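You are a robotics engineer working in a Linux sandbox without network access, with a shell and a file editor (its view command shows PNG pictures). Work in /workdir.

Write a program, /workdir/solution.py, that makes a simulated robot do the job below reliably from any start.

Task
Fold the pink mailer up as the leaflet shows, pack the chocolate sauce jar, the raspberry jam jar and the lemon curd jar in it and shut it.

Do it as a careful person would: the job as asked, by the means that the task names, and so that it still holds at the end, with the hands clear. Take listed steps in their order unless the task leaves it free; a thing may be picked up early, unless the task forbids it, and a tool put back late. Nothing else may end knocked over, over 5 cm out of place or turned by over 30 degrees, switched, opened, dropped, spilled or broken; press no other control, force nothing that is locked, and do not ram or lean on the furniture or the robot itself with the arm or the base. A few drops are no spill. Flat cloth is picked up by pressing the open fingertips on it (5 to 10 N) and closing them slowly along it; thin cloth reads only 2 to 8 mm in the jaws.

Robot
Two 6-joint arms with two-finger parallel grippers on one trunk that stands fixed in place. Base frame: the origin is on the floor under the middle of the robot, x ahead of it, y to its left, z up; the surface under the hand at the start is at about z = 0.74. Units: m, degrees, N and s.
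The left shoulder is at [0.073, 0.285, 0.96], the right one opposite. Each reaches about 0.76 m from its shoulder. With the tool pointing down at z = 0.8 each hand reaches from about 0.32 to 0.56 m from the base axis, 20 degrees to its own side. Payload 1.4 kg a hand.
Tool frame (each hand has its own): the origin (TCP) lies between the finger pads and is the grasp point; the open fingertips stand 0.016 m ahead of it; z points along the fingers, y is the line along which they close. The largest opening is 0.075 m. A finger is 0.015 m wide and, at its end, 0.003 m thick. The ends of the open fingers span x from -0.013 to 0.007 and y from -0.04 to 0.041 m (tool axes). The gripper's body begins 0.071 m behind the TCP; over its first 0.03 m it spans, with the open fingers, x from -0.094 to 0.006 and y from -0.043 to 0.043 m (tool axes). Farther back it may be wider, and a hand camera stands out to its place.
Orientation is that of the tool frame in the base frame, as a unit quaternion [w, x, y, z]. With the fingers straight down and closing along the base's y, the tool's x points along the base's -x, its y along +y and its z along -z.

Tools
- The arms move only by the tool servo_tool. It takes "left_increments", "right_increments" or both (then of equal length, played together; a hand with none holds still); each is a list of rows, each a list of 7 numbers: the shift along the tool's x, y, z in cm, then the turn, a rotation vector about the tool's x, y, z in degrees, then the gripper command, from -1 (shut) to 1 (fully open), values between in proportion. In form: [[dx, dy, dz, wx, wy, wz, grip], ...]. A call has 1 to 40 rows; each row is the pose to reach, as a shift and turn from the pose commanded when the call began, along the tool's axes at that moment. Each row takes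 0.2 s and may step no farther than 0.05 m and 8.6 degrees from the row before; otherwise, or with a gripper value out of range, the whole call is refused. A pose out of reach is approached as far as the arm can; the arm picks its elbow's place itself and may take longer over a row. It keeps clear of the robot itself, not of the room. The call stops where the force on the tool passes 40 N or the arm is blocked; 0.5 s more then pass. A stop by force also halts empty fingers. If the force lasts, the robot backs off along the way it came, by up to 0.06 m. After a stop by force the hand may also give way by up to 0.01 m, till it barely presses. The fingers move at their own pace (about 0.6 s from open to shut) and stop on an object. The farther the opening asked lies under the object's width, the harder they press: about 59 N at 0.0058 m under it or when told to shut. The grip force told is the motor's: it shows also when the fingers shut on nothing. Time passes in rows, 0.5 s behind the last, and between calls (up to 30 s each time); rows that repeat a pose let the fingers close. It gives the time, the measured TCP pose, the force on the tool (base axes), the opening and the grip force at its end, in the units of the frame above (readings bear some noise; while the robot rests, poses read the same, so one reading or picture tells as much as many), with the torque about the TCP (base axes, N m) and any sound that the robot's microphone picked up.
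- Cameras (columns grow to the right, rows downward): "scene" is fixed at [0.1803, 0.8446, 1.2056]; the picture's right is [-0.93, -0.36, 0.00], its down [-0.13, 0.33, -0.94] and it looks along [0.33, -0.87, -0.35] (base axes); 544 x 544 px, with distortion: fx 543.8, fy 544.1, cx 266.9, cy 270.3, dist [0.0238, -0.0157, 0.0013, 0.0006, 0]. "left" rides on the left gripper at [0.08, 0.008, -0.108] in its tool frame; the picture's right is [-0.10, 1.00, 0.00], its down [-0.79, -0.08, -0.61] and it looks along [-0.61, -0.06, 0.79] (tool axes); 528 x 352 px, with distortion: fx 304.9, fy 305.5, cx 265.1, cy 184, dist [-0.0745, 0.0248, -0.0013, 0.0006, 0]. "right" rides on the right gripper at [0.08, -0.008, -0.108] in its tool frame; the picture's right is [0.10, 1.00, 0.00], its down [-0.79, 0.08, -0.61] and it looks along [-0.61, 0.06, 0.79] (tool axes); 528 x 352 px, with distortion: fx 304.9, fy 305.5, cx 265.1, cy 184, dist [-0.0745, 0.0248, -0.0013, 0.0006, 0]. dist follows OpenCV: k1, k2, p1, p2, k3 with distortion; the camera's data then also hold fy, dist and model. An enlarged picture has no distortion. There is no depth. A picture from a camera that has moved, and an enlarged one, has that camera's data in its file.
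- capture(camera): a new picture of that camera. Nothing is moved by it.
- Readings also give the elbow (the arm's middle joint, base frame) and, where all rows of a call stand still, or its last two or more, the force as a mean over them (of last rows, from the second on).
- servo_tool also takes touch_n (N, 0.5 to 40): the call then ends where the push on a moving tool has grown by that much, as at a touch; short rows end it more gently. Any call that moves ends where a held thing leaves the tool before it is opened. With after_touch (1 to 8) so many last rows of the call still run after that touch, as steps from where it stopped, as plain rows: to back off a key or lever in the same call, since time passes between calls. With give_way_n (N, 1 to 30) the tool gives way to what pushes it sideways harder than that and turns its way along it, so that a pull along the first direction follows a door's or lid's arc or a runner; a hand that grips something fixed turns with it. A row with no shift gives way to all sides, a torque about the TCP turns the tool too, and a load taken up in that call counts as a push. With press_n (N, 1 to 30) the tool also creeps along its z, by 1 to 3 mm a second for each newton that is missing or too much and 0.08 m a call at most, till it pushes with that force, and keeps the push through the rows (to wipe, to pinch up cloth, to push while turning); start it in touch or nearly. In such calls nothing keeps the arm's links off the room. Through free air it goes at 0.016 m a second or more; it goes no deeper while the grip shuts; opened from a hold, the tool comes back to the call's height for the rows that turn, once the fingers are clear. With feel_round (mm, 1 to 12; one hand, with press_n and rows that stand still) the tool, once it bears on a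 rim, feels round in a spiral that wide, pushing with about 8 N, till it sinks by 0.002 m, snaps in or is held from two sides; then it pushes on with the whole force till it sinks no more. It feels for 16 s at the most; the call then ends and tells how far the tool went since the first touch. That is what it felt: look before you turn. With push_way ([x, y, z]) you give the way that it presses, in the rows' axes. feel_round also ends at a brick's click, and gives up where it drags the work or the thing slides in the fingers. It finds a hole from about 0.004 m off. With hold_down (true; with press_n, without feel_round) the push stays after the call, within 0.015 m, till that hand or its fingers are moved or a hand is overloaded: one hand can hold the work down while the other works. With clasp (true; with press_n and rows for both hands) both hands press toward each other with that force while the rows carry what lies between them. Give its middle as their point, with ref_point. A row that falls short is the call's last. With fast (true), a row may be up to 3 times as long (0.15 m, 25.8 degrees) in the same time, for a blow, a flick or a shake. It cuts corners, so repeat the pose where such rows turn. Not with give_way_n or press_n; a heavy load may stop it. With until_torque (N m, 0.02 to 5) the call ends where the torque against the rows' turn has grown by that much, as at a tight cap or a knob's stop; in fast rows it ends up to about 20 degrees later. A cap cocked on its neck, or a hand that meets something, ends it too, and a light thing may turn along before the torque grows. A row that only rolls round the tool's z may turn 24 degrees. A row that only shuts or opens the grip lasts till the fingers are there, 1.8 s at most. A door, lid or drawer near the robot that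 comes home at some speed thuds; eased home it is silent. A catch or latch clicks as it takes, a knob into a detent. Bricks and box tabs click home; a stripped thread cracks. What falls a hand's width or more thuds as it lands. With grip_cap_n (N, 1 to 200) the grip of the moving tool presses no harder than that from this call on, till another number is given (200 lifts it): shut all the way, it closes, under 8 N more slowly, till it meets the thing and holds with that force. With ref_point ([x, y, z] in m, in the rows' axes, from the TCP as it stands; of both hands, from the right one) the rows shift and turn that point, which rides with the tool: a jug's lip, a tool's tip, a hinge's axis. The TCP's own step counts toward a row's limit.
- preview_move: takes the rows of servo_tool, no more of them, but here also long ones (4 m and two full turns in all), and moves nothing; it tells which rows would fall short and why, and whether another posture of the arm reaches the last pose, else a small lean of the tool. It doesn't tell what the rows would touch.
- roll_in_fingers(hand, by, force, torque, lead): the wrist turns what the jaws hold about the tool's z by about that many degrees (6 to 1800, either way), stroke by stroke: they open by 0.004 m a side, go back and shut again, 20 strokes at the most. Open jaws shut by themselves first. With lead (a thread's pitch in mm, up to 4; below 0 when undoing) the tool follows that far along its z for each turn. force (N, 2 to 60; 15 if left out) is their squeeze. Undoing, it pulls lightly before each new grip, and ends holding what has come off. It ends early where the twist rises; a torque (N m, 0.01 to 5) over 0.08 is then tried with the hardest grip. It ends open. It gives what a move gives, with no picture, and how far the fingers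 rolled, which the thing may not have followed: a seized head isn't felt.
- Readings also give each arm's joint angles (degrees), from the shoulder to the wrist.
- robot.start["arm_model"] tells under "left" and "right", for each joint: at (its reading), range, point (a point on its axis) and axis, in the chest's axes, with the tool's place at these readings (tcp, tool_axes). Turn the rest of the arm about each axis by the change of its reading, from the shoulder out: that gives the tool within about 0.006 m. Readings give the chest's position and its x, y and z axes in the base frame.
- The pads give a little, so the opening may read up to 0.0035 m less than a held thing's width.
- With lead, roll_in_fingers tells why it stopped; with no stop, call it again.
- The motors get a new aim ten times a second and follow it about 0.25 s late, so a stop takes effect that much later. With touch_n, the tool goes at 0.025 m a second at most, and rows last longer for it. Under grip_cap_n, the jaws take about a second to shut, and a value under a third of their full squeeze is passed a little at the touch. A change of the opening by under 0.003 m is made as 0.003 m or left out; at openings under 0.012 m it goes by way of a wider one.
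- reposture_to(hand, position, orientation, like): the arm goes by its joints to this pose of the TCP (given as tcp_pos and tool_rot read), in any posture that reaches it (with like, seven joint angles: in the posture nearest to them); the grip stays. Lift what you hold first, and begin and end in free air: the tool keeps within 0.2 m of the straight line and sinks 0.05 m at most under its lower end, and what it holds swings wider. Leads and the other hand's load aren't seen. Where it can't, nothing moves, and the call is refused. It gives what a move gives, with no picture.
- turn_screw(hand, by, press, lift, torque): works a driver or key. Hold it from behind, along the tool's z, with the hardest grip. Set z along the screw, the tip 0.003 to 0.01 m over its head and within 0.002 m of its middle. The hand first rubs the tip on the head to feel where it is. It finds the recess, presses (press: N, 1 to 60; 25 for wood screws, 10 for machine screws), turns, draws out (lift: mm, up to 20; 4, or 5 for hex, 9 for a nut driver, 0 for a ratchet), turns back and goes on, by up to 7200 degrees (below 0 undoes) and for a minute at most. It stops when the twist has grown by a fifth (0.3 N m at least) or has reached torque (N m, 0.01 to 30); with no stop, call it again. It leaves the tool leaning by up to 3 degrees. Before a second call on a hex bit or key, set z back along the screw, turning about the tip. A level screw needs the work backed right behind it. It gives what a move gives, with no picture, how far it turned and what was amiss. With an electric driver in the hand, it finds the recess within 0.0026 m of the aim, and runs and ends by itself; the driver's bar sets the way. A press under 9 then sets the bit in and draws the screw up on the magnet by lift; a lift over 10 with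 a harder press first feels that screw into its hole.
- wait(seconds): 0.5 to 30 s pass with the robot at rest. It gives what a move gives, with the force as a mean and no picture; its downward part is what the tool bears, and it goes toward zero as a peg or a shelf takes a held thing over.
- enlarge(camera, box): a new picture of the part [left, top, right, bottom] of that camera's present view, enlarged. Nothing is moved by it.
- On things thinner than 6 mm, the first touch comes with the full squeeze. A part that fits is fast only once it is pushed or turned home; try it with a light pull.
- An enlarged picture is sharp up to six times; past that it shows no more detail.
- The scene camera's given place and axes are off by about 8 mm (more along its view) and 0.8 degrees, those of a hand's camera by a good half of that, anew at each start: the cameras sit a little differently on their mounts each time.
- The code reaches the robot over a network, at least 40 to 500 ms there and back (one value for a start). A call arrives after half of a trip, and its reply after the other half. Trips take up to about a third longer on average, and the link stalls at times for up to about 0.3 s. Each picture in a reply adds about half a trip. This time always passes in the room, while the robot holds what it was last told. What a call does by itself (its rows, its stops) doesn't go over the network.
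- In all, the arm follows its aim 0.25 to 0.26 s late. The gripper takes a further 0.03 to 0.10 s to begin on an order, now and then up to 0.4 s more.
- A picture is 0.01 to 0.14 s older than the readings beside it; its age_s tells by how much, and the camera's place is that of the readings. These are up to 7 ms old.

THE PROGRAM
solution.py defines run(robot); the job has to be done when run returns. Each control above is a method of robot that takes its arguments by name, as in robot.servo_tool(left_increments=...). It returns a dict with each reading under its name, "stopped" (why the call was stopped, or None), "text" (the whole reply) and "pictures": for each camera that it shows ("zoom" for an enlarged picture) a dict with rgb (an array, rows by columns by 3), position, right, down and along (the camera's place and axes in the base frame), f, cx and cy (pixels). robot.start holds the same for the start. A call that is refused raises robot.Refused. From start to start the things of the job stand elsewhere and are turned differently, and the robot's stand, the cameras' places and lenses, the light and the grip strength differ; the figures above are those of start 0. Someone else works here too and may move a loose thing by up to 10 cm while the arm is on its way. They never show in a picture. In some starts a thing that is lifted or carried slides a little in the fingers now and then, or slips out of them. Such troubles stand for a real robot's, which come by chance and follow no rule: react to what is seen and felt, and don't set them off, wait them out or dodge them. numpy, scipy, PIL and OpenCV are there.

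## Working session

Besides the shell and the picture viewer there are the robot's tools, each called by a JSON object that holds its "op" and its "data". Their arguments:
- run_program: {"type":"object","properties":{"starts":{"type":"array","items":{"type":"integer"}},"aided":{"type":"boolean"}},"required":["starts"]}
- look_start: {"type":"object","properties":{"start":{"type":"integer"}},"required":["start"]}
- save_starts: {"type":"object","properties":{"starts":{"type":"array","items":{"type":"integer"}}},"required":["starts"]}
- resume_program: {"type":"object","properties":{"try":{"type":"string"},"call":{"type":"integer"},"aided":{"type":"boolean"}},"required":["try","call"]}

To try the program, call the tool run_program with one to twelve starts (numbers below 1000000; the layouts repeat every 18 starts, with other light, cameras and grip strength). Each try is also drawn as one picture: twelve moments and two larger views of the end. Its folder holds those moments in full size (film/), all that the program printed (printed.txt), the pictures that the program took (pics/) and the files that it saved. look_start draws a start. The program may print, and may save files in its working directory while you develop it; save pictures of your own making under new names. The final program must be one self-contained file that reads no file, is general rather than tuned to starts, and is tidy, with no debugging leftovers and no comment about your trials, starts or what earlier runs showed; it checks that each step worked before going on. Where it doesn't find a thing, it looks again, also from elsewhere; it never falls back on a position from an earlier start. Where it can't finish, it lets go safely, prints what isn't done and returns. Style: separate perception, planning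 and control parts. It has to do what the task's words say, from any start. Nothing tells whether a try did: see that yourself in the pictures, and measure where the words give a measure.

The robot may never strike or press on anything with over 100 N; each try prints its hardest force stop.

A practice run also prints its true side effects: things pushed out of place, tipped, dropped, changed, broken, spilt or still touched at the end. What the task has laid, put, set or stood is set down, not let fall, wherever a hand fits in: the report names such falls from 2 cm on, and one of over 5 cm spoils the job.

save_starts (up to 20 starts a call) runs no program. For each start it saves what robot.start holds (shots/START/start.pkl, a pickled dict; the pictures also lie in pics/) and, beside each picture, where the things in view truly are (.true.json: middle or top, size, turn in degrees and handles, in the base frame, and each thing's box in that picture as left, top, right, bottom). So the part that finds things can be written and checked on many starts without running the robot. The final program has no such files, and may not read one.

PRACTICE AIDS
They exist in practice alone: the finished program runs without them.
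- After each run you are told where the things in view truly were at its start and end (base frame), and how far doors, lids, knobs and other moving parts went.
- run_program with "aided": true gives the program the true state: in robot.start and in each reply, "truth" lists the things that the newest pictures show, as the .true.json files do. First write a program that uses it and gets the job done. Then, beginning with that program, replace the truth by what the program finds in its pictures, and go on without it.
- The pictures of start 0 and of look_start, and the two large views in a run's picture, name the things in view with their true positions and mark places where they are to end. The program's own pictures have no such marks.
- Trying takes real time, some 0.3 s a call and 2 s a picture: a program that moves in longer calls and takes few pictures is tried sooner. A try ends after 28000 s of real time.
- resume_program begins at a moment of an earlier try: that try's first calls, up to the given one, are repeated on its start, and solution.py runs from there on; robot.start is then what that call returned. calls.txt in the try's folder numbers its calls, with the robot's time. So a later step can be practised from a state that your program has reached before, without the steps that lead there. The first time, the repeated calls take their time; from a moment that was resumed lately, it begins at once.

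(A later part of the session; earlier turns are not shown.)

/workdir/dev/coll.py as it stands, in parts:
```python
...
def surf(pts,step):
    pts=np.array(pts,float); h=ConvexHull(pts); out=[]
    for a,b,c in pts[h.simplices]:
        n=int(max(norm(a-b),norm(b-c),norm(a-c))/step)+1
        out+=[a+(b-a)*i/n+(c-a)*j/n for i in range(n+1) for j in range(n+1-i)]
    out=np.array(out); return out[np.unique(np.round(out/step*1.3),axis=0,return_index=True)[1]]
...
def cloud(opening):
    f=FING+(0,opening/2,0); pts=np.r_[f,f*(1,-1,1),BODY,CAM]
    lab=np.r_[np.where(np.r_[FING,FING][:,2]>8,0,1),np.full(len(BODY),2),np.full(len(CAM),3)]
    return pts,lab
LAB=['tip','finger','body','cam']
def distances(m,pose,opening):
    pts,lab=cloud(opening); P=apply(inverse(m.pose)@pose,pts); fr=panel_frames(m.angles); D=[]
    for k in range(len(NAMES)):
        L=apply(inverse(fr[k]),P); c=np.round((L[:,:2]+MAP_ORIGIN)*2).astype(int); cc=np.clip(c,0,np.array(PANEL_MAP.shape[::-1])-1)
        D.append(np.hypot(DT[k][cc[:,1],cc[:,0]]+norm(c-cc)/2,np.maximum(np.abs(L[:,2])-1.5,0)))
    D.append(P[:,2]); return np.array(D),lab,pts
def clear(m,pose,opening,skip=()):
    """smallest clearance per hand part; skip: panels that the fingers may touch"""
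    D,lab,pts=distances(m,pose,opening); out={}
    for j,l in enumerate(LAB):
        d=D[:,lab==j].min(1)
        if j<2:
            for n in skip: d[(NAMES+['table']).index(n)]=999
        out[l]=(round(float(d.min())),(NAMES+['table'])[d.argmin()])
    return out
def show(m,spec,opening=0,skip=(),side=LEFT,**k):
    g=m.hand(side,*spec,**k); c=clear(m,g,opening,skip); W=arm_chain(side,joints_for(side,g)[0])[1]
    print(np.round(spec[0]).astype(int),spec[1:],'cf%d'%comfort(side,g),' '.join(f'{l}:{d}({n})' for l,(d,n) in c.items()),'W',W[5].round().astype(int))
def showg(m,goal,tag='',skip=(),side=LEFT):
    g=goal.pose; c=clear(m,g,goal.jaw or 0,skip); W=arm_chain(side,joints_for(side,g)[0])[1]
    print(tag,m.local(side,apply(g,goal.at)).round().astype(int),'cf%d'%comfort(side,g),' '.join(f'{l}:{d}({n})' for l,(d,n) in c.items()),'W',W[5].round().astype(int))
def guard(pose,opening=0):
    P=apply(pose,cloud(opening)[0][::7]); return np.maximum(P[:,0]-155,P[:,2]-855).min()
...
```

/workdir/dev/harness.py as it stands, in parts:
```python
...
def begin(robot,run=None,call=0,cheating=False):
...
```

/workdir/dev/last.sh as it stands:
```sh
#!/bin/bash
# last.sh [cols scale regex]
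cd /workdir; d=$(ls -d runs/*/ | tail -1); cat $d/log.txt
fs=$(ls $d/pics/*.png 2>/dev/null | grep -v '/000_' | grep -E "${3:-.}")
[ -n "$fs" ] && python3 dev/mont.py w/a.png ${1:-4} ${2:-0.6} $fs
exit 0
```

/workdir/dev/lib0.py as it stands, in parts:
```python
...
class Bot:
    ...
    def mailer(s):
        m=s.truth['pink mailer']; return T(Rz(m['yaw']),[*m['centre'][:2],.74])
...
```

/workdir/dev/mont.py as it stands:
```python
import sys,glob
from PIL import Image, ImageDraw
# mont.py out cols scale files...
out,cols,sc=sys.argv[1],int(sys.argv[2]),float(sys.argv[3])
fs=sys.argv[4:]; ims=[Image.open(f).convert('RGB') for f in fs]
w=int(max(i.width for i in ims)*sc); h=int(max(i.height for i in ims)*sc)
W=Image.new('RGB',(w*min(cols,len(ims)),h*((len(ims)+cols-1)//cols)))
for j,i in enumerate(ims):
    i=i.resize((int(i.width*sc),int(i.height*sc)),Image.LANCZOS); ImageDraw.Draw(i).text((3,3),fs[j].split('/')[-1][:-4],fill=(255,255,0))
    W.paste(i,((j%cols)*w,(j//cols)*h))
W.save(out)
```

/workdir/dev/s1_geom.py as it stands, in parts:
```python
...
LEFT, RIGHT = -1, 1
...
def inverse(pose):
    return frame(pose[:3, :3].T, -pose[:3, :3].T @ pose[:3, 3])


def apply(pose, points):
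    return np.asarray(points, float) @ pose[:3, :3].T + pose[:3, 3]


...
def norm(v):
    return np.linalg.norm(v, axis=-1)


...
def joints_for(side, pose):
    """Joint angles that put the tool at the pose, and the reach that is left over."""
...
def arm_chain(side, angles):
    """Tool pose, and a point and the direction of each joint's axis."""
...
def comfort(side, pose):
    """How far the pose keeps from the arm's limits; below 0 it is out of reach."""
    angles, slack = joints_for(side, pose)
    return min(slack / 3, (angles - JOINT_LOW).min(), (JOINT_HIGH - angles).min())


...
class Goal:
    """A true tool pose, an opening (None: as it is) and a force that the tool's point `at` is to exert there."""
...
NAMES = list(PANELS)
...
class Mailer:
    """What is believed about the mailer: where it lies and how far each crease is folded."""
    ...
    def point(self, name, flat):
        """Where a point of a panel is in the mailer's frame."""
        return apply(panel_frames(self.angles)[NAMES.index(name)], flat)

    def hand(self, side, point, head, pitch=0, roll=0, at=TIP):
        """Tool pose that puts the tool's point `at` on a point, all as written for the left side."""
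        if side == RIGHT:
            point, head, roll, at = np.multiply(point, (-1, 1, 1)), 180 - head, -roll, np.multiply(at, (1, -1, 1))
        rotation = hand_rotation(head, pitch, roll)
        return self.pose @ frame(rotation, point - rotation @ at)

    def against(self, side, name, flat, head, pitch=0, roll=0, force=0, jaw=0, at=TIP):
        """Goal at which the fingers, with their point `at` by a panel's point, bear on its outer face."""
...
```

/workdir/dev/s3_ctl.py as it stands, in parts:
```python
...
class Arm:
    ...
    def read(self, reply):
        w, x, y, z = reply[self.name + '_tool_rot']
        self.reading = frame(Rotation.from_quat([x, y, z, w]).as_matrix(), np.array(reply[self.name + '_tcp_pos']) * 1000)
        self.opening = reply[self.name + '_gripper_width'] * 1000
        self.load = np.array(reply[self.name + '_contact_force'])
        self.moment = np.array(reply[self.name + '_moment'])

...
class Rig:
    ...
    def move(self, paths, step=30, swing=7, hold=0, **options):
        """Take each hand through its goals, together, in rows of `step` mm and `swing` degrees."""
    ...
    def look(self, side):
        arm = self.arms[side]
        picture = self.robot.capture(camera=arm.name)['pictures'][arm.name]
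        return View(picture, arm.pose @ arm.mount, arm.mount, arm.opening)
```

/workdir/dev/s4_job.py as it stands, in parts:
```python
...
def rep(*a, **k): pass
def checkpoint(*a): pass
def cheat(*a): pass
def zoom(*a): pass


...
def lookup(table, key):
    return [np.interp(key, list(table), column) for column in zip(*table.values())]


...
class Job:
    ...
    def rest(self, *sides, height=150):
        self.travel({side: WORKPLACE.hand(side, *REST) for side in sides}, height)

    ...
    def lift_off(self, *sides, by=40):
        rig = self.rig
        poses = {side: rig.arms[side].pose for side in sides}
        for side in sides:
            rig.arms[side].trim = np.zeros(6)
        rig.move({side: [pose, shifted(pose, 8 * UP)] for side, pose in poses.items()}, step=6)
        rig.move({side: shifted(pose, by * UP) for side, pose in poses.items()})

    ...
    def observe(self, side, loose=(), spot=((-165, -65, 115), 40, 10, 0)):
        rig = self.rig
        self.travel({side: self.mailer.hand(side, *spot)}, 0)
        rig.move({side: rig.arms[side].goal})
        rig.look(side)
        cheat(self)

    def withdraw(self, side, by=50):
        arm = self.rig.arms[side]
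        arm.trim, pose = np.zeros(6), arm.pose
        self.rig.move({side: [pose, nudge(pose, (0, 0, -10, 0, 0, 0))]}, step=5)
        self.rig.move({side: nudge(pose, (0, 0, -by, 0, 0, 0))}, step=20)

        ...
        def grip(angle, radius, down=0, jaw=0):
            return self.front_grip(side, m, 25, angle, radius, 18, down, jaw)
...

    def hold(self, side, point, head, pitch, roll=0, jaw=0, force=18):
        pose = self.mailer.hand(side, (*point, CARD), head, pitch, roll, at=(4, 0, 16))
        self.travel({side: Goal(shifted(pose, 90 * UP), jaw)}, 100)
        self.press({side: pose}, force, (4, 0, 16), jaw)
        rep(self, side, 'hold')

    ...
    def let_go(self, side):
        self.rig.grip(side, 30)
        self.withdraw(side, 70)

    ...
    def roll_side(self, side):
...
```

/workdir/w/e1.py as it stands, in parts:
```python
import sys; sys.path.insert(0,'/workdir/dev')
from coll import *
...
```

```bash
cd /workdir; dev/last.sh 4 0.7 | sed 's/low:44 lfe:92 lbe:92//'
```

```text
#438 roll 190 r [-52   3  64] miss [-1 -1 -3] w71/0 F [ 0 -1  3] (361 -5 -91)  front:90 back:83 riw:16 lid:6 rwt:84 rbe:100 row:87 rfe:90
#439 roll 202 r [-53   4  55] miss [-2 -2 -3] w66/0 F [1 0 4] (361 -5 -91)  front:90 back:83 riw:34 lid:6 rwt:76 rbe:101 row:89 rfe:90
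#440 roll 214 r [-52   4  46] miss [-4 -1 -4] w57/0 F [1 0 3] (361 -5 -91)  front:90 back:83 riw:47 lid:6 rwt:71 rbe:103 row:90 rfe:90
#441 roll 226 r [-58   4  32] miss [-1 -1 -1] w49/1 F [2 0 1] (361 -5 -91)  front:90 back:84 riw:44 lid:6 rwt:90 rbe:92 row:90 rfe:90
#442 roll 238 r [-67   6  22] miss [ 1 -3 -3] w41/0 F [-1  0  2] (361 -5 -91)  front:90 back:84 riw:54 lid:6 rwt:91 rbe:94 row:90 rfe:90
#443 roll 250 r [-77   5  14] miss [ 1 -2  0] w31/0 F [1 0 2] (361 -5 -91)  front:90 back:86 riw:61 lid:6 rwt:98 rbe:90 row:90 rfe:90
== CK 443 rolled t=750.6 (361 -5 -91)  front:90 back:86 riw:61 lid:6 rwt:98 rbe:90 row:90 rfe:90
   believed [365.5  -4.6 -91. ] front:90 back:83 lid:6 lfe:92 lbe:92 low:44 rfe:90 rbe:93 row:90 rwt:16 riw:13
#444 squeeze 15 r [-81   6  14] miss [-1 -3  1] w26/10 F [0 0 2] (361 -5 -91)  front:90 back:85 riw:71 lid:6 rwt:92 rbe:90 row:90 rfe:90
#445 squeeze 15 r [-83   6  15] miss [-5 -3  1] w24/9 F [ 0 -1  3] (361 -5 -91)  front:90 back:84 riw:75 lid:6 rwt:89 rbe:89 row:89 rfe:90
#446 squeeze 25 r [-98   5  15] miss [ 2 -3  1] w9/14 F [-1 -2  2] (361 -5 -91)  front:90 back:84 riw:110 lid:6 rwt:70 rbe:90 row:90 rfe:90
#447 squeeze 40 r [-97   5  15] miss [ 1 -2  0] w9/32 F [-1 -1  3] (361 -5 -91)  front:90 back:84 riw:110 lid:6 rwt:70 rbe:90 row:90 rfe:90
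== CK 447 squeezed t=757.1 (361 -5 -91)  front:90 back:84 riw:110 lid:6 rwt:70 rbe:90 row:90 rfe:90
   believed [365.5  -4.6 -91. ] front:90 back:83 lid:6 lfe:92 lbe:92 low:44 rfe:90 rbe:93 row:90 rwt:16 riw:13
#448 pushed r [-95   6  15] miss [ 0 -4 -1] w10/37 F [-5 -2 10] (361 -5 -91)  front:90 back:84 riw:107 lid:6 rwt:73 rbe:90 row:90 rfe:90
== CK 449 side rolled t=760.1 (361 -5 -91)  front:90 back:84 riw:108 lid:6 rwt:72 rbe:90 row:90 rfe:90
   believed [365.5  -4.6 -91. ] front:90 back:83 lid:6 lfe:92 lbe:92 low:44 rfe:90 rbe:93 row:90 rwt:16 riw:13
#450 open r [-106    1   10] miss [6 1 4] w40/0 F [0 1 0] (361 -5 -91)  front:90 back:84 riw:104 lid:6 rwt:75 rbe:90 row:90 rfe:90
== CK 454 right side t=764.1 (361 -5 -91)  front:90 back:84 riw:103 lid:6 rwt:76 rbe:90 row:90 rfe:90
   believed [365.5  -4.6 -91. ] front:90 back:83 lid:6 lfe:92 lbe:92 low:44 rfe:90 rbe:93 row:90 rwt:16 riw:13
```

```bash
cd /workdir
python3 - <<'E'
s=open('dev/s4_job.py').read()
s=s.replace("""    def hold(self, side, point, head, pitch, roll=0, jaw=0, force=18):
        pose = self.mailer.hand(side, (*point, CARD), head""","""    def hold(self, side, point, head, pitch, roll=0, jaw=0, force=18):
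        pose = self.mailer.hand(side, (*point, CARD)[:3], head""")
open('dev/s4_job.py','w').write(s)
E
cat > solution.py <<'E'
import sys; sys.path.insert(0,'/workdir/dev')
from harness import *
@guarded
def run(robot):
    job=begin(robot,'049_start9',454,True); cheat(job); rig=job.rig
    job.hold(RIGHT,(-97,0,67),0,12,0,50,8); g=rig.arms[RIGHT].goal
    for f in (14,20,26,10):
        rig.move({RIGHT:Goal(g.pose,None,-f*UP,g.at)},hold=2); rep(job,RIGHT,'press %d'%f)
    rig.look(RIGHT); job.lift_off(RIGHT); rep(job,RIGHT,'off'); checkpoint(job,'pressed')
    job.let_go(LEFT); job.hold(RIGHT,(-97,0,67),0,20,0,50,14); job.observe(LEFT); checkpoint(job,'held')
    job.roll_side(LEFT); rig.grip(LEFT,30); job.withdraw(LEFT,80); checkpoint(job,'left rolled')
    job.hold(LEFT,(-97,0,67),0,12,0,50,22); job.lift_off(LEFT,RIGHT); job.rest(RIGHT); job.observe(LEFT); zoom(job); checkpoint(job,'tray')
E
```

```text
(no output)
```

{"op": "resume_program", "data": {"try": "049_start9", "call": 454, "aided": true}}

```text
start 9: the program ran to its end; ended at 864 s after 60 calls; force stops 0; side effects: none; picture: runs/050_start9/film.png
truly, at the start (base frame, m): pink mailer middle [0.32, 0.003, 0.741], turned -96.0 degrees; chocolate sauce jar middle [0.465, -0.246, 0.759], turned 82.0 degrees; pink mailer inside top [0.324, 0.003, 0.743], turned -96.0 degrees; raspberry jam jar middle [0.472, 0.331, 0.759], turned -133.0 degrees; lemon curd jar middle [0.571, -0.195, 0.759], turned -107.0 degrees; pink mailer left outer wall middle [0.333, 0.137, 0.741], turned to -0.0 degrees (shut 90.0, open 0.0); pink mailer left wall top middle [0.337, 0.172, 0.741], turned to 0.0 degrees (shut 90.0, open 0.0); pink mailer left front ear middle [0.246, 0.136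, 0.741], turned to -0.0 degrees (shut 90.0, open 0.0); pink mailer left inner wall middle [0.341, 0.206, 0.741], turned to 0.0 degrees (shut 90.0, open 0.0); pink mailer left back ear middle [0.419, 0.119, 0.741], turned to 0.0 degrees (shut 90.0, open 0.0); pink mailer front wall middle [0.232, 0.012, 0.741], turned to 0.0 degrees (shut 90.0, open 0.0); pink mailer back wall middle [0.407, -0.006, 0.741], turned to -0.0 degrees (shut 90.0, open 0.0); pink mailer left lid wing middle [0.505, 0.1, 0.741], turned to 0.0 degrees (shut 90.0, open 0.0); pink mailer right inner wall middle [0.299, -0.2, 0.741], turned to 0.0 degrees (shut 90.0, open 0.0); pink mailer lid middle [0.493, -0.015, 0.741], turned to -0.0 degrees (shut 90.0, open 0.0); pink mailer right wall top middle [0.302, -0.166, 0.741], turned to 0.0 degrees (shut 90.0, open 0.0)
truly, at the end (base frame, m): pink mailer middle [0.362, -0.012, 0.741], turned -90.0 degrees; chocolate sauce jar middle [0.485, -0.338, 0.759], turned 82.0 degrees; pink mailer inside top [0.366, -0.012, 0.743], turned -90.0 degrees; raspberry jam jar middle [0.472, 0.331, 0.759], turned -133.0 degrees; lemon curd jar middle [0.555, -0.311, 0.759], turned -107.0 degrees; pink mailer left wall top middle [0.363, 0.089, 0.805], turned to 80.5 degrees (shut 90.0, open 0.0); pink mailer left lid wing middle [0.418, 0.103, 0.86], turned to -0.0 degrees (shut 90.0, open 0.0); pink mailer left outer wall middle [0.363, 0.092, 0.773], turned to 89.6 degrees (shut 90.0, open 0.0); pink mailer left inner wall middle [0.363, 0.085, 0.775], turned to 98.8 degrees (shut 90.0, open 0.0); pink mailer left back ear middle [0.394, 0.088, 0.772], turned to 89.5 degrees (shut 90.0, open 0.0); pink mailer right lid wing middle [0.417, -0.127, 0.86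], turned to -0.1 degrees (shut 90.0, open 0.0); pink mailer front wall middle [0.306, -0.011, 0.773], turned to 90.0 degrees (shut 90.0, open 0.0); pink mailer right wall top middle [0.362, -0.112, 0.804], turned to 92.9 degrees (shut 90.0, open 0.0); pink mailer lid middle [0.417, -0.012, 0.859], turned to 3.3 degrees (shut 90.0, open 0.0); pink mailer tuck flap middle [0.414, -0.012, 0.942], turned to -0.8 degrees (shut 90.0, open 0.0); pink mailer right outer wall middle [0.362, -0.115, 0.773], turned to 89.6 degrees (shut 90.0, open 0.0)
truly, parts that move: pink mailer left outer wall turns from 90 (shut) to 0 (open) degrees: -0 at the start, -0 to 90.4 on the way, 89.6 at the end; pink mailer left wall top turns from 90 (shut) to 0 (open) degrees: 0 at the start, 0 to 98.2 on the way, 80.5 at the end; pink mailer left front ear turns from 90 (shut) to 0 (open) degrees: -0 at the start, -0 to 91.7 on the way, 89.5 at the end; pink mailer left inner wall turns from 90 (shut) to 0 (open) degrees: 0 at the start, 0 to 109.8 on the way, 98.8 at the end; pink mailer left back ear turns from 90 (shut) to 0 (open) degrees: 0 at the start, 0 to 92.3 on the way, 89.5 at the end; pink mailer front wall turns from 90 (shut) to 0 (open) degrees: 0 at the start, 0 to 90.3 on the way, 90 at the end; pink mailer back wall turns from 90 (shut) to 0 (open) degrees: -0 at the start, -0 to 89.1 on the way, 89.1 at the end; pink mailer left lid wing turns from 90 (shut) to 0 (open) degrees: 0 at the start, 0 to 0 on the way, -0 at the end
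```

```bash
cd /workdir; dev/last.sh 4 0.7 | sed 's/lfe:92 lbe:92//'
```

```text
#458  > heard: click, click
#458 hold r [-92   0  68] miss [-1  0 -1] w50/0 F [1 2 9] (361 -6 -91) low:44  front:90 back:83 riw:99 lid:6 rwt:81 rbe:90 row:90 rfe:90
#459 press 14 r [-91   0  66] miss [-2  0  2] w50/0 F [ 1  1 13] (361 -6 -91) low:44  front:90 back:83 riw:91 lid:6 rwt:89 rbe:90 row:90 rfe:90
#460  > the right forearm leant on something, up to 5 N
#460 press 20 r [-90   0  65] miss [-4  0  3] w50/0 F [ 1  2 18] (361 -6 -91) low:44  front:90 back:83 riw:86 lid:6 rwt:94 rbe:90 row:90 rfe:90
#461  > the right forearm leant on something, up to 7 N
#461 press 26 r [-90  -1  64] miss [-3  1  4] w50/0 F [-1  1 19] (361 -6 -91) low:44  front:90 back:83 riw:86 lid:6 rwt:94 rbe:90 row:90 rfe:90
#462  > the right forearm leant on something, up to 7 N
#462 press 10 r [-90   0  65] miss [-3  0  3] w50/0 F [0 1 8] (361 -6 -91) low:44  front:90 back:83 riw:86 lid:6 rwt:94 rbe:90 row:90 rfe:90
#465 off r [-91  -2 102] miss [1 1 2] w50/0 F [-1  0 -1] (361 -6 -91) low:44  front:90 back:83 riw:86 lid:6 rwt:93 rbe:90 row:90 rfe:90
== CK 465 pressed t=783.2 (361 -6 -91) low:44  front:90 back:83 riw:86 lid:6 rwt:93 rbe:90 row:90 rfe:90
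   believed [365.5  -4.6 -91. ] front:90 back:84 lid:6  low:44 rfe:90 rbe:90 row:90 rwt:76 riw:103
#471 hold r [-92   0  66] miss [-1  0  2] w50/0 F [ 1  0 10] (361 -7 -91) low:44  front:90 back:83 riw:86 lid:4 rwt:93 rbe:90 row:90 rfe:90
== CK 474 held t=798.5 (361 -7 -91) low:44  front:90 back:88 riw:86 lid:4 rwt:93 rbe:90 row:90 rfe:90
   believed [365.5  -6.6 -91. ] front:90 back:88 lid:4  low:44 rfe:90 rbe:90 row:90 rwt:93 riw:86
#475  > the right forearm leant on something, up to 10 N
#476  > the right forearm leant on something, up to 10 N
#476 hooked l [-215    3   27] miss [0 0 0] w0/39 F [-1  0  0] (360 -11 -91) low:43  front:90 back:88 riw:86 lid:5 rwt:93 rbe:90 row:90 rfe:90
#477  > the right forearm leant on something, up to 9 N
#477 sweep l [-191    6   73] miss [-3 -3 -2] w0/39 F [-1  1 -2] (360 -11 -91) low:43  front:90 back:88 riw:86 lid:5 rwt:93 rbe:90 row:90 rfe:90
#478  > the right forearm leant on something, up to 9 N
#479  > the right forearm leant on something, up to 9 N
#479 sweep l [-151    1  105] miss [2 2 1] w0/39 F [-1  2  0] (360 -11 -91) low:64  front:90 back:88 riw:86 lid:5 rwt:93 rbe:90 row:90 rfe:90
#480  > the right forearm leant on something, up to 9 N
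#481  > the right forearm leant on something, up to 9 N
#481 sweep l [-109    3  111] miss [ 1 -1  1] w11/0 F [-2 -1  0] (360 -11 -91) low:87 lwt:3 lfe:92 liw:3 lbe:92 front:90 back:88 riw:86 lid:5 rwt:93 rbe:90 row:90 rfe:90
#482  > the right forearm leant on something, up to 9 N
#483  > the right forearm leant on something, up to 9 N
#483 sweep l [-93   3 108] miss [ 1 -1  0] w20/0 F [-2 -1  2] (360 -11 -91) low:90 lwt:12 lfe:92 liw:10 lbe:92 front:90 back:88 riw:86 lid:5 rwt:93 rbe:90 row:90 rfe:90
#484  > the right forearm leant on something, up to 9 N
#485  > the right forearm leant on something, up to 10 N
#486  > the right forearm leant on something, up to 8 N
#487  > the right forearm leant on something, up to 9 N
#488  > the right forearm leant on something, up to 9 N
#489  > the right forearm leant on something, up to 9 N
#489 roll 190 l [-57   4  62] miss [ 4 -1 -1] w71/0 F [0 0 2] (360 -11 -91) low:83 lwt:91 lfe:92 liw:15 lbe:92 front:90 back:88 riw:86 lid:5 rwt:93 rbe:90 row:90 rfe:90
#490  > the right forearm leant on something, up to 9 N
#490 roll 202 l [-59   5  55] miss [ 4 -2 -2] w68/0 F [ 0 -2  5] (360 -11 -91) low:84 lwt:82 lfe:92 liw:36 lbe:92 front:90 back:88 riw:86 lid:5 rwt:93 rbe:90 row:90 rfe:90
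#491  > the right forearm leant on something, up to 9 N
#491 roll 214 l [-55   6  45] miss [-1 -3 -3] w56/0 F [2 1 1] (360 -11 -91) low:88 lwt:91 lfe:92 liw:34 lbe:92 front:90 back:88 riw:86 lid:5 rwt:93 rbe:90 row:90 rfe:90
#492  > the right forearm leant on something, up to 8 N
#492 roll 226 l [-52   8  37] miss [-6 -6 -6] w50/0 F [-1 -1  3] (360 -11 -91) low:88 lwt:91 lfe:91 liw:39 lbe:91 front:90 back:88 riw:86 lid:5 rwt:93 rbe:90 row:90 rfe:90
#493  > the right forearm leant on something, up to 9 N
#493 roll 238 l [-59   6  25] miss [-6 -4 -5] w41/0 F [ 0 -1  2] (360 -11 -91) low:89 lwt:98 lfe:89 liw:46 lbe:90 front:90 back:88 riw:86 lid:5 rwt:93 rbe:90 row:90 rfe:90
#494  > the right forearm leant on something, up to 9 N
#494 roll 250 l [-70   4  15] miss [-6 -1  0] w30/0 F [1 0 2] (360 -11 -91) low:89 lwt:98 lfe:90 liw:61 lbe:90 front:90 back:88 riw:86 lid:5 rwt:93 rbe:90 row:90 rfe:90
== CK 494 rolled t=826.6 (360 -11 -91) low:89 lwt:98 lfe:90 liw:61 lbe:90 front:90 back:88 riw:86 lid:5 rwt:93 rbe:90 row:90 rfe:90
   believed [365.5  -6.6 -91. ] front:90 back:88 lid:4  low:44 rfe:90 rbe:90 row:90 rwt:93 riw:86
#495  > the right forearm leant on something, up to 9 N
#495 squeeze 15 l [-74   4  15] miss [-8 -1  0] w25/12 F [1 0 4] (360 -11 -91) low:89 lwt:92 lfe:90 liw:71 lbe:90 front:90 back:88 riw:86 lid:5 rwt:93 rbe:90 row:90 rfe:90
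#496  > the right forearm leant on something, up to 8 N
#496 squeeze 15 l [-77   4  16] miss [-12  -1   0] w22/10 F [2 0 2] (360 -11 -91) low:89 lwt:85 lfe:90 liw:82 lbe:90 front:90 back:88 riw:86 lid:5 rwt:93 rbe:90 row:90 rfe:90
#497  > the right forearm leant on something, up to 9 N
#497 squeeze 25 l [-90   4  16] miss [-6 -1 -1] w9/20 F [2 1 1] (360 -11 -91) low:90 lwt:70 lfe:90 liw:110 lbe:90 front:90 back:88 riw:86 lid:5 rwt:93 rbe:90 row:90 rfe:90
#498  > the right forearm leant on something, up to 8 N
#498 squeeze 40 l [-90   4  16] miss [-6 -1  0] w9/33 F [1 0 2] (360 -11 -91) low:90 lwt:70 lfe:90 liw:110 lbe:90 front:90 back:88 riw:86 lid:5 rwt:93 rbe:90 row:90 rfe:90
== CK 498 squeezed t=833.2 (360 -11 -91) low:90 lwt:70 lfe:90 liw:110 lbe:90 front:90 back:88 riw:86 lid:5 rwt:93 rbe:90 row:90 rfe:90
   believed [365.5  -6.6 -91. ] front:90 back:88 lid:4  low:44 rfe:90 rbe:90 row:90 rwt:93 riw:86
#499  > the right forearm leant on something, up to 8 N
#499 pushed l [-89   4  16] miss [-6 -1 -2] w10/37 F [-4 -3 12] (360 -11 -91) low:90 lwt:74 lfe:90 liw:106 lbe:90 front:90 back:88 riw:86 lid:5 rwt:93 rbe:90 row:90 rfe:90
#500  > the right forearm leant on something, up to 9 N
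#501  > the right forearm leant on something, up to 9 N
#502  > the right forearm leant on something, up to 9 N
#503  > the right forearm leant on something, up to 9 N
== CK 503 left rolled t=840.4 (360 -11 -91) low:90 lwt:77 lfe:90 liw:102 lbe:90 front:90 back:88 riw:86 lid:5 rwt:93 rbe:90 row:90 rfe:90
   believed [365.5  -6.6 -91. ] front:90 back:88 lid:4  low:44 rfe:90 rbe:90 row:90 rwt:93 riw:86
#504  > the right forearm leant on something, up to 9 N
#505  > the right forearm leant on something, up to 9 N
#506  > the right forearm leant on something, up to 8 N
#507  > the right forearm leant on something, up to 9 N
#507  > heard: click, click
#507 hold l [-95   1  66] miss [ 2 -1  2] w50/0 F [ 0  1 21] (360 -11 -91) low:90 lwt:80 lfe:90 liw:99 lbe:90 front:90 back:88 riw:86 lid:4 rwt:93 rbe:90 row:90 rfe:90
#508  > the right forearm leant on something, up to 9 N
== CK 514 tray t=863.1 (362 -12 -90) low:90 lwt:80 lfe:90 liw:99 lbe:90 front:90 back:89 riw:86 lid:3 rwt:93 rbe:90 row:90 rfe:90
   believed [366.5 -11.6 -90. ] front:90 back:89 lid:3 lfe:90 lbe:90 low:90 lwt:80 liw:99 rfe:90 rbe:90 row:90 rwt:93 riw:86
```

View /workdir/w/a.png

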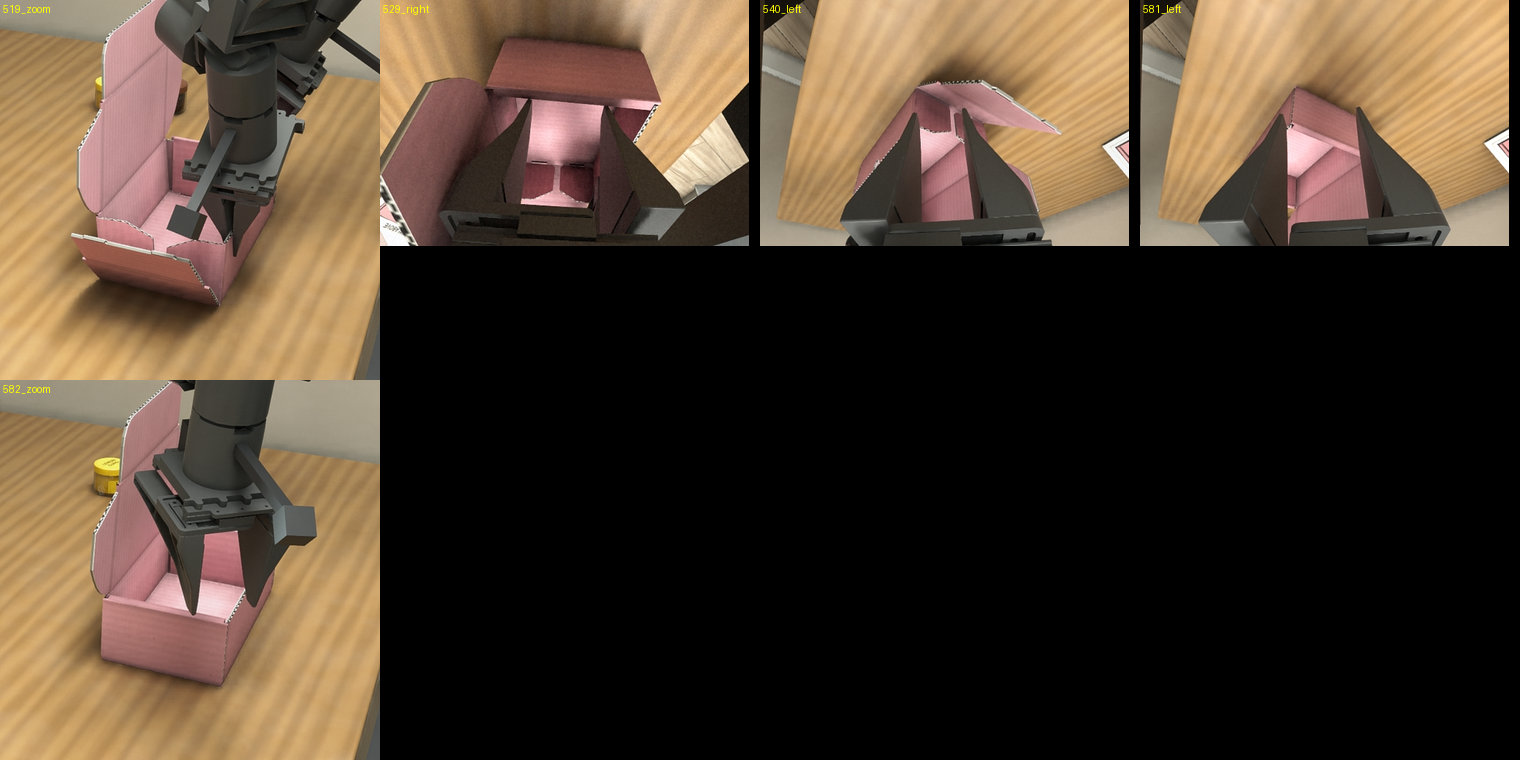

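```bash
cd /workdir
python3 - <<'E'
s=open('dev/coll.py').read()
s=s.replace("LAB=['tip','finger','body','cam']","""LAB=['tip','finger','body','cam','wrist']
JARS=[]
SIDE=[LEFT]
HOUS=surf([(x,30*np.cos(a),30*np.sin(a)) for a in np.arange(0,6.28,.52) for x in (-45,76)],8)
def housing(pose):
    _,p,ax=arm_chain(SIDE[0],joints_for(SIDE[0],pose)[0]); x=-ax[4]
    if x@(p[4]-p[0])<0: x=-x
    y=np.cross(ax[5],x); return apply(inverse(pose),p[4]+HOUS@np.array([x,y,np.cross(x,y)]))""")
s=s.replace("pts,lab=cloud(opening); P=","pts,lab=cloud(opening); h=housing(pose); pts=np.r_[pts,h]; lab=np.r_[lab,np.full(len(h),4)]; P=")
s=s.replace("D.append(P[:,2]); return","D.append(P[:,2]); D.append(np.min([np.hypot(np.maximum(norm(P[:,:2]-j)-22,0),np.maximum(P[:,2]-42,0)) for j in JARS]+[np.full(len(P),999)],axis=0)); return")
s=s.replace("(NAMES+['table'])","(NAMES+['table','jar'])")
open('dev/coll.py','w').write(s)
E
cat > w/e2.py <<'E'
import sys; sys.path.insert(0,'/workdir/dev')
from coll import *
import coll
T={'front':90,'back':89,'lid':3}
for s in 'left ','right ':
    for n in 'front ear','back ear','outer wall','wall top','inner wall': T[s+n]=90
m=Mailer((365,-5,-90),T)
if __name__=='__main__':
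    show(m,((-90,0,65),0,12,0),50,skip=['left wall top','left inner wall'])
    for slot,others in (((-50,10),[]),((50,10),[]),((0,10),[]),((0,10),[(50,10),(-50,10)]),((0,-5),[(52,15),(-52,15)]),((0,20),[(52,-5),(-52,-5)]),((-52,10),[(0,10)])):
        coll.JARS[:]=others; print('slot',slot,others)
        for pitch in (25,35,45):
            out=[]
            for head in (30,45,60,75,90,105,120):
                g=m.hand(LEFT,(*slot,27),head,pitch,0,at=(0,0,0)); c=clear(m,g,52); k=min(c.values())
                out.append('%d:%2d %s/%d'%(head,k[0],''.join(w[0] for w in k[1].split()),min(comfort(LEFT,g),guard(g))))
            print('  ',pitch,' | '.join(out))
E
python3 w/e2.py
```

```text
[-90   0  65] (0, 12, 0) cf48 tip:6(left front ear) finger:6(left wing) body:8(tuck) cam:53(tuck) wrist:3(tuck) W [365  80 992]
slot (-50, 10) []
   25 30: 0 l/60 | 45: 0 l/59 | 60: 0 l/59 | 75: 0 l/61 | 90: 0 l/58 | 105: 0 l/54 | 120: 0 l/46
   35 30: 0 l/50 | 45: 0 l/48 | 60: 0 l/48 | 75: 0 l/50 | 90: 0 l/55 | 105: 0 l/57 | 120: 0 l/43
   45 30: 0 l/40 | 45: 0 f/38 | 60: 0 l/38 | 75: 0 low/41 | 90: 0 lwt/47 | 105: 6 l/48 | 120: 0 l/40
slot (50, 10) []
   25 30: 0 l/39 | 45: 0 l/40 | 60: 0 l/39 | 75: 0 l/36 | 90: 0 l/33 | 105: 0 l/28 | 120: 0 l/22
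   35 30: 0 f/53 | 45: 0 l/54 | 60: 0 l/52 | 75: 0 l/48 | 90: 0 l/41 | 105: 0 l/33 | 120: 0 l/23
   45 30: 0 f/57 | 45: 0 f/56 | 60: 0 l/58 | 75: 6 l/54 | 90: 0 rwt/49 | 105: 0 row/37 | 120: 0 l/23
slot (0, 10) []
   25 30: 0 l/51 | 45: 0 l/52 | 60: 0 l/51 | 75: 0 l/49 | 90: 0 l/46 | 105: 0 l/41 | 120: 0 l/36
   35 30: 0 low/58 | 45: 0 l/57 | 60: 0 l/58 | 75: 0 l/60 | 90: 0 l/55 | 105: 0 l/47 | 120: 0 l/37
   45 30: 0 low/48 | 45: 0 l/46 | 60: 0 l/48 | 75: 6 l/51 | 90: 9 b/52 | 105: 6 l/46 | 120: 0 l/34
slot (0, 10) [(50, 10), (-50, 10)]
   25 30: 0 l/51 | 45: 0 l/52 | 60: 0 j/51 | 75: 0 j/49 | 90: 0 j/46 | 105: 0 j/41 | 120: 0 j/36
   35 30: 0 low/58 | 45: 0 j/57 | 60: 0 j/58 | 75: 0 j/60 | 90: 0 j/55 | 105: 0 j/47 | 120: 0 j/37
   45 30: 0 low/48 | 45: 0 j/46 | 60: 0 j/48 | 75: 0 j/51 | 90: 0 j/52 | 105: 0 j/46 | 120: 0 j/34
slot (0, -5) [(52, 15), (-52, 15)]
   25 30: 0 l/55 | 45: 0 l/55 | 60: 0 l/55 | 75: 0 l/52 | 90: 0 l/49 | 105: 0 l/44 | 120: 0 l/39
   35 30: 0 l/55 | 45: 0 f/54 | 60: 0 f/55 | 75: 1 j/45 | 90: 0 j/44 | 105: 1 j/46 | 120: 0 f/36
   45 30: 0 f/45 | 45: 0 f/44 | 60: 0 f/45 | 75: 0 f/39 | 90: 1 j/37 | 105: 0 f/40 | 120: 0 f/32
slot (0, 20) [(52, -5), (-52, -5)]
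   25 30: 0 b/49 | 45: 0 b/49 | 60: 0 b/49 | 75: 0 b/47 | 90: 0 l/44 | 105: 0 b/39 | 120: 0 b/34
   35 30: 0 b/60 | 45: 0 b/59 | 60: 0 l/60 | 75: 0 l/59 | 90: 0 l/53 | 105: 0 l/45 | 120: 0 l/36
   45 30: 0 f/50 | 45: 0 f/48 | 60: 0 l/49 | 75: 0 l/53 | 90: 0 j/54 | 105: 0 l/46 | 120: 0 l/35
slot (-52, 10) [(0, 10)]
   25 30: 0 l/60 | 45: 0 l/59 | 60: 0 j/59 | 75: 0 j/60 | 90: 0 j/58 | 105: 0 l/54 | 120: 0 l/46
   35 30: 0 l/49 | 45: 0 l/48 | 60: 0 j/48 | 75: 0 j/50 | 90: 0 j/54 | 105: 0 l/57 | 120: 0 l/43
   45 30: 0 l/40 | 45: 0 f/38 | 60: 0 j/38 | 75: 0 j/41 | 90: 0 lfe/46 | 105: 0 j/48 | 120: 0 l/40
```

```bash
cd /workdir; cat > w/e3.py <<'E'
from e2 import *
from s4_job import *
m0=m
hold=lambda m:m.hand(RIGHT,(-65,-56.5,33),0,25,0,at=(4,0,16))
print('jars')
for lid in (-15,-22):
  m=m0.but({'lid':lid})
  for slot in (-49,0,49):
    coll.JARS[:]=[(x,0) for x in (-49,0,49) if x!=slot]; out=[]
    for pitch in (15,25,35):
      for head in (0,10):
        g=m.hand(LEFT,(slot,0,27),head,pitch,0,at=(0,0,0)); c=clear(m,g,56); k=min(c.values())
        out.append('%d/%d:%2d %s/%d'%(pitch,head,k[0],''.join(w[0] for w in k[1].split()),min(comfort(LEFT,g),guard(g))))
    print(lid,slot,' | '.join(out))
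coll.JARS[:]=[]
print('lid back')
for a,h,p,r in ((12,60,45,20),(0,60,45,20),(-20,60,38,15),(-40,60,30,10),(-55,60,25,5)):
    m=m0.but({'lid':a}); g=m.against(LEFT,'lid',(-70,205),h,p,r)
    g=m.hand(LEFT,m.point('lid',(-70,205,4)),h,p,r)
    showg(m,Goal(g,0),a,skip=[]); print('     gap',gap(g,hold(m),1))
print('wing')
W={-22: (125, -27, -28), 10: (125, -22, -36), 45: (130, -16, -40), 90: (145, -9, -38),135: (152, -8, -42), 170: (155, -8, -43)}
W2={-22: (90, 0, -40), 10: (90,10,-40), 45: (90,20,-35), 90: (90,30,-30),135: (90,40,-20), 170: (90,45,-10)}
for Wt in (W,W2):
  for a in (-22,10,45,90,135,170):
    m=m0.but({'lid':-20,'left wing':a}); g=m.against(LEFT,'wing',(-135,167),*lookup(Wt,a))
    showg(m,g,a,skip=['left wing']); print('     gap',gap(g.pose,hold(m),1))
print('tuck')
for head,pitch in ((0,18),(0,35),(20,25)):
 for lid in (-20,):
  for t in (0,40,80,105):
    m=m0.but({'lid':lid,'tuck':t,'left wing':88,'right wing':88})
    g=m.hand(LEFT,m.point('tuck',(-45,244,0)),0,pitch,lid+t,at=(4,0,16))
    showg(m,Goal(g,0),(pitch,t),skip=['tuck']); print('     gap',gap(g,hold(m),1))
E
cd w; python3 e3.py
```

```text
jars
-15 -49 15/0: 7 b/49 | 15/10: 5 f/49 | 25/0: 6 f/57 | 25/10: 3 f/60 | 35/0: 5 f/57 | 35/10: 0 f/53
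-15 0 15/0: 7 b/38 | 15/10: 6 f/39 | 25/0: 6 f/48 | 25/10: 3 f/50 | 35/0: 5 f/57 | 35/10: 0 f/60
-15 49 15/0: 5 riw/27 | 15/10: 2 rwt/27 | 25/0: 6 f/37 | 25/10: 3 f/39 | 35/0: 0 lwt/47 | 35/10: 0 f/51
-22 -49 15/0: 7 b/49 | 15/10: 5 f/49 | 25/0: 6 f/57 | 25/10: 3 f/60 | 35/0: 5 f/57 | 35/10: 0 f/53
-22 0 15/0: 7 b/38 | 15/10: 6 f/39 | 25/0: 6 f/48 | 25/10: 3 f/50 | 35/0: 5 f/57 | 35/10: 0 f/60
-22 49 15/0: 5 riw/27 | 15/10: 2 rwt/27 | 25/0: 6 f/37 | 25/10: 3 f/39 | 35/0: 0 lwt/47 | 35/10: 0 f/51
lid back
12 [-70  37 148] cf49 tip:0(lid) finger:0(lid) body:27(tuck) cam:81(tuck) wrist:95(tuck) W [ 290   66 1038]
     gap [(68, 'hand', 'hand')]
0 [-70  55 150] cf52 tip:0(lid) finger:2(lid) body:39(tuck) cam:95(tuck) wrist:107(tuck) W [ 308   66 1040]
     gap [(75, 'hand', 'hand')]
-20 [-70  85 146] cf55 tip:0(lid) finger:5(lid) body:52(tuck) cam:104(left wall top) wrist:121(tuck) W [ 360   66 1051]
     gap [(97, 'hand', 'hand')]
-40 [-70 111 132] cf39 tip:1(lid) finger:7(lid) body:65(tuck) cam:111(left wall top) wrist:135(tuck) W [ 414   64 1049]
     gap [(122, 'hand', 'hand')]
-55 [-70 126 116] cf29 tip:2(lid) finger:9(lid) body:76(tuck) cam:110(left wall top) wrist:146(tuck) W [ 451   70 1039]
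     gap [(140, 'hand', 'hand')]
wing
-22 [-126  103   98] cf17 tip:40(lid) finger:43(lid) body:48(left wing) cam:85(tuck) wrist:118(left wing) W [530 246 964]
     gap [(186, 'finger', 'hand')]
10 [-136   76  108] cf37 tip:42(lid) finger:46(lid) body:54(left wing) cam:94(left wing) wrist:126(left wing) W [479 267 972]
     gap [(176, 'finger', 'hand')]
45 [-127   51  118] cf49 tip:41(lid) finger:47(lid) body:59(left wing) cam:99(left wing) wrist:133(left wing) W [419 262 983]
     gap [(154, 'finger', 'hand')]
90 [-98  35 124] cf42 tip:39(lid) finger:42(lid) body:62(left wing) cam:103(left wing) wrist:138(left wing) W [ 354  214 1001]
     gap [(117, 'cam', 'hand')]
135 [-64  44 121] cf30 tip:28(lid) finger:30(lid) body:68(tuck) cam:111(left wing) wrist:121(tuck) W [338 175 990]
     gap [(69, 'cam', 'hand')]
170 [-51  64 113] cf27 tip:7(lid) finger:9(lid) body:46(tuck) cam:105(lid) wrist:99(tuck) W [350 158 980]
     gap [(46, 'cam', 'hand')]
-22 [-122  111   95] cf23 tip:44(lid) finger:45(lid) body:44(left wing) cam:83(left wing) wrist:111(left wing) W [520 235 974]
     gap [(188, 'finger', 'hand')]
10 [-137   81  106] cf48 tip:43(lid) finger:48(lid) body:52(left wing) cam:92(left wing) wrist:122(left wing) W [458 252 990]
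     gap [(179, 'finger', 'hand')]
45 [-129   52  118] cf54 tip:41(lid) finger:46(lid) body:58(left wing) cam:98(left wing) wrist:128(left wing) W [ 396  230 1010]
     gap [(155, 'finger', 'hand')]
90 [-97  35 124] cf44 tip:39(lid) finger:42(lid) body:63(left wing) cam:104(left wing) wrist:133(left wing) W [ 347  182 1020]
     gap [(117, 'finger', 'hand')]
135 [-64  44 121] cf45 tip:29(lid) finger:32(lid) body:64(tuck) cam:87(front) wrist:130(tuck) W [ 325  117 1018]
     gap [(87, 'cam', 'hand')]
170 [-50  65 113] cf53 tip:7(lid) finger:12(lid) body:50(tuck) cam:63(front) wrist:117(tuck) W [ 332   73 1010]
     gap [(56, 'cam', 'hand')]
tuck
(18, 0) [-41 103 182] cf-19 tip:14(lid) finger:24(lid) body:44(tuck) cam:85(tuck) wrist:93(tuck) W [ 491   72 1079]
     gap [(133, 'finger', 'hand')]
(18, 40) [-41  92 182] cf33 tip:14(lid) finger:23(lid) body:44(tuck) cam:85(tuck) wrist:117(tuck) W [ 393   51 1098]
     gap [(89, 'hand', 'hand')]
(18, 80) [-41  83 175] cf43 tip:13(lid) finger:22(lid) body:44(tuck) cam:76(left wing) wrist:118(tuck) W [ 286   51 1009]
     gap [(39, 'hand', 'hand')]
(18, 105) [-41  81 169] cf6 tip:12(lid) finger:20(lid) body:34(left wing) cam:65(left wing) wrist:48(front) W [260  51 925]
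     gap [(14, 'hand', 'hand')]
(35, 0) [-42 103 183] cf-13 tip:14(lid) finger:22(lid) body:42(tuck) cam:88(tuck) wrist:118(tuck) W [ 516  110 1082]
     gap [(134, 'finger', 'hand')]
(35, 40) [-42  91 183] cf46 tip:13(lid) finger:21(lid) body:42(tuck) cam:88(tuck) wrist:123(tuck) W [ 397  105 1087]
     gap [(112, 'hand', 'hand')]
(35, 80) [-42  82 176] cf34 tip:13(lid) finger:21(lid) body:37(left wing) cam:76(left wing) wrist:109(left wing) W [ 296  105 1003]
     gap [(64, 'hand', 'hand')]
(35, 105) [-42  80 169] cf-1 tip:12(lid) finger:11(left wing) body:17(left wing) cam:61(left wing) wrist:43(left outer wall) W [271 105 924]
     gap [(40, 'hand', 'hand')]
(25, 0) [-41 103 182] cf-16 tip:14(lid) finger:23(lid) body:43(tuck) cam:87(tuck) wrist:101(tuck) W [ 501   88 1082]
     gap [(134, 'finger', 'hand')]
(25, 40) [-41  92 182] cf38 tip:13(lid) finger:22(lid) body:43(tuck) cam:87(tuck) wrist:118(tuck) W [ 394   74 1095]
     gap [(98, 'hand', 'link')]
(25, 80) [-41  83 175] cf39 tip:13(lid) finger:21(lid) body:43(tuck) cam:75(left wing) wrist:117(left wing) W [ 289   74 1007]
     gap [(49, 'hand', 'hand')]
(25, 105) [-41  81 169] cf2 tip:12(lid) finger:19(lid) body:26(left wing) cam:65(left wing) wrist:47(front) W [263  74 925]
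     gap [(24, 'hand', 'hand')]
```

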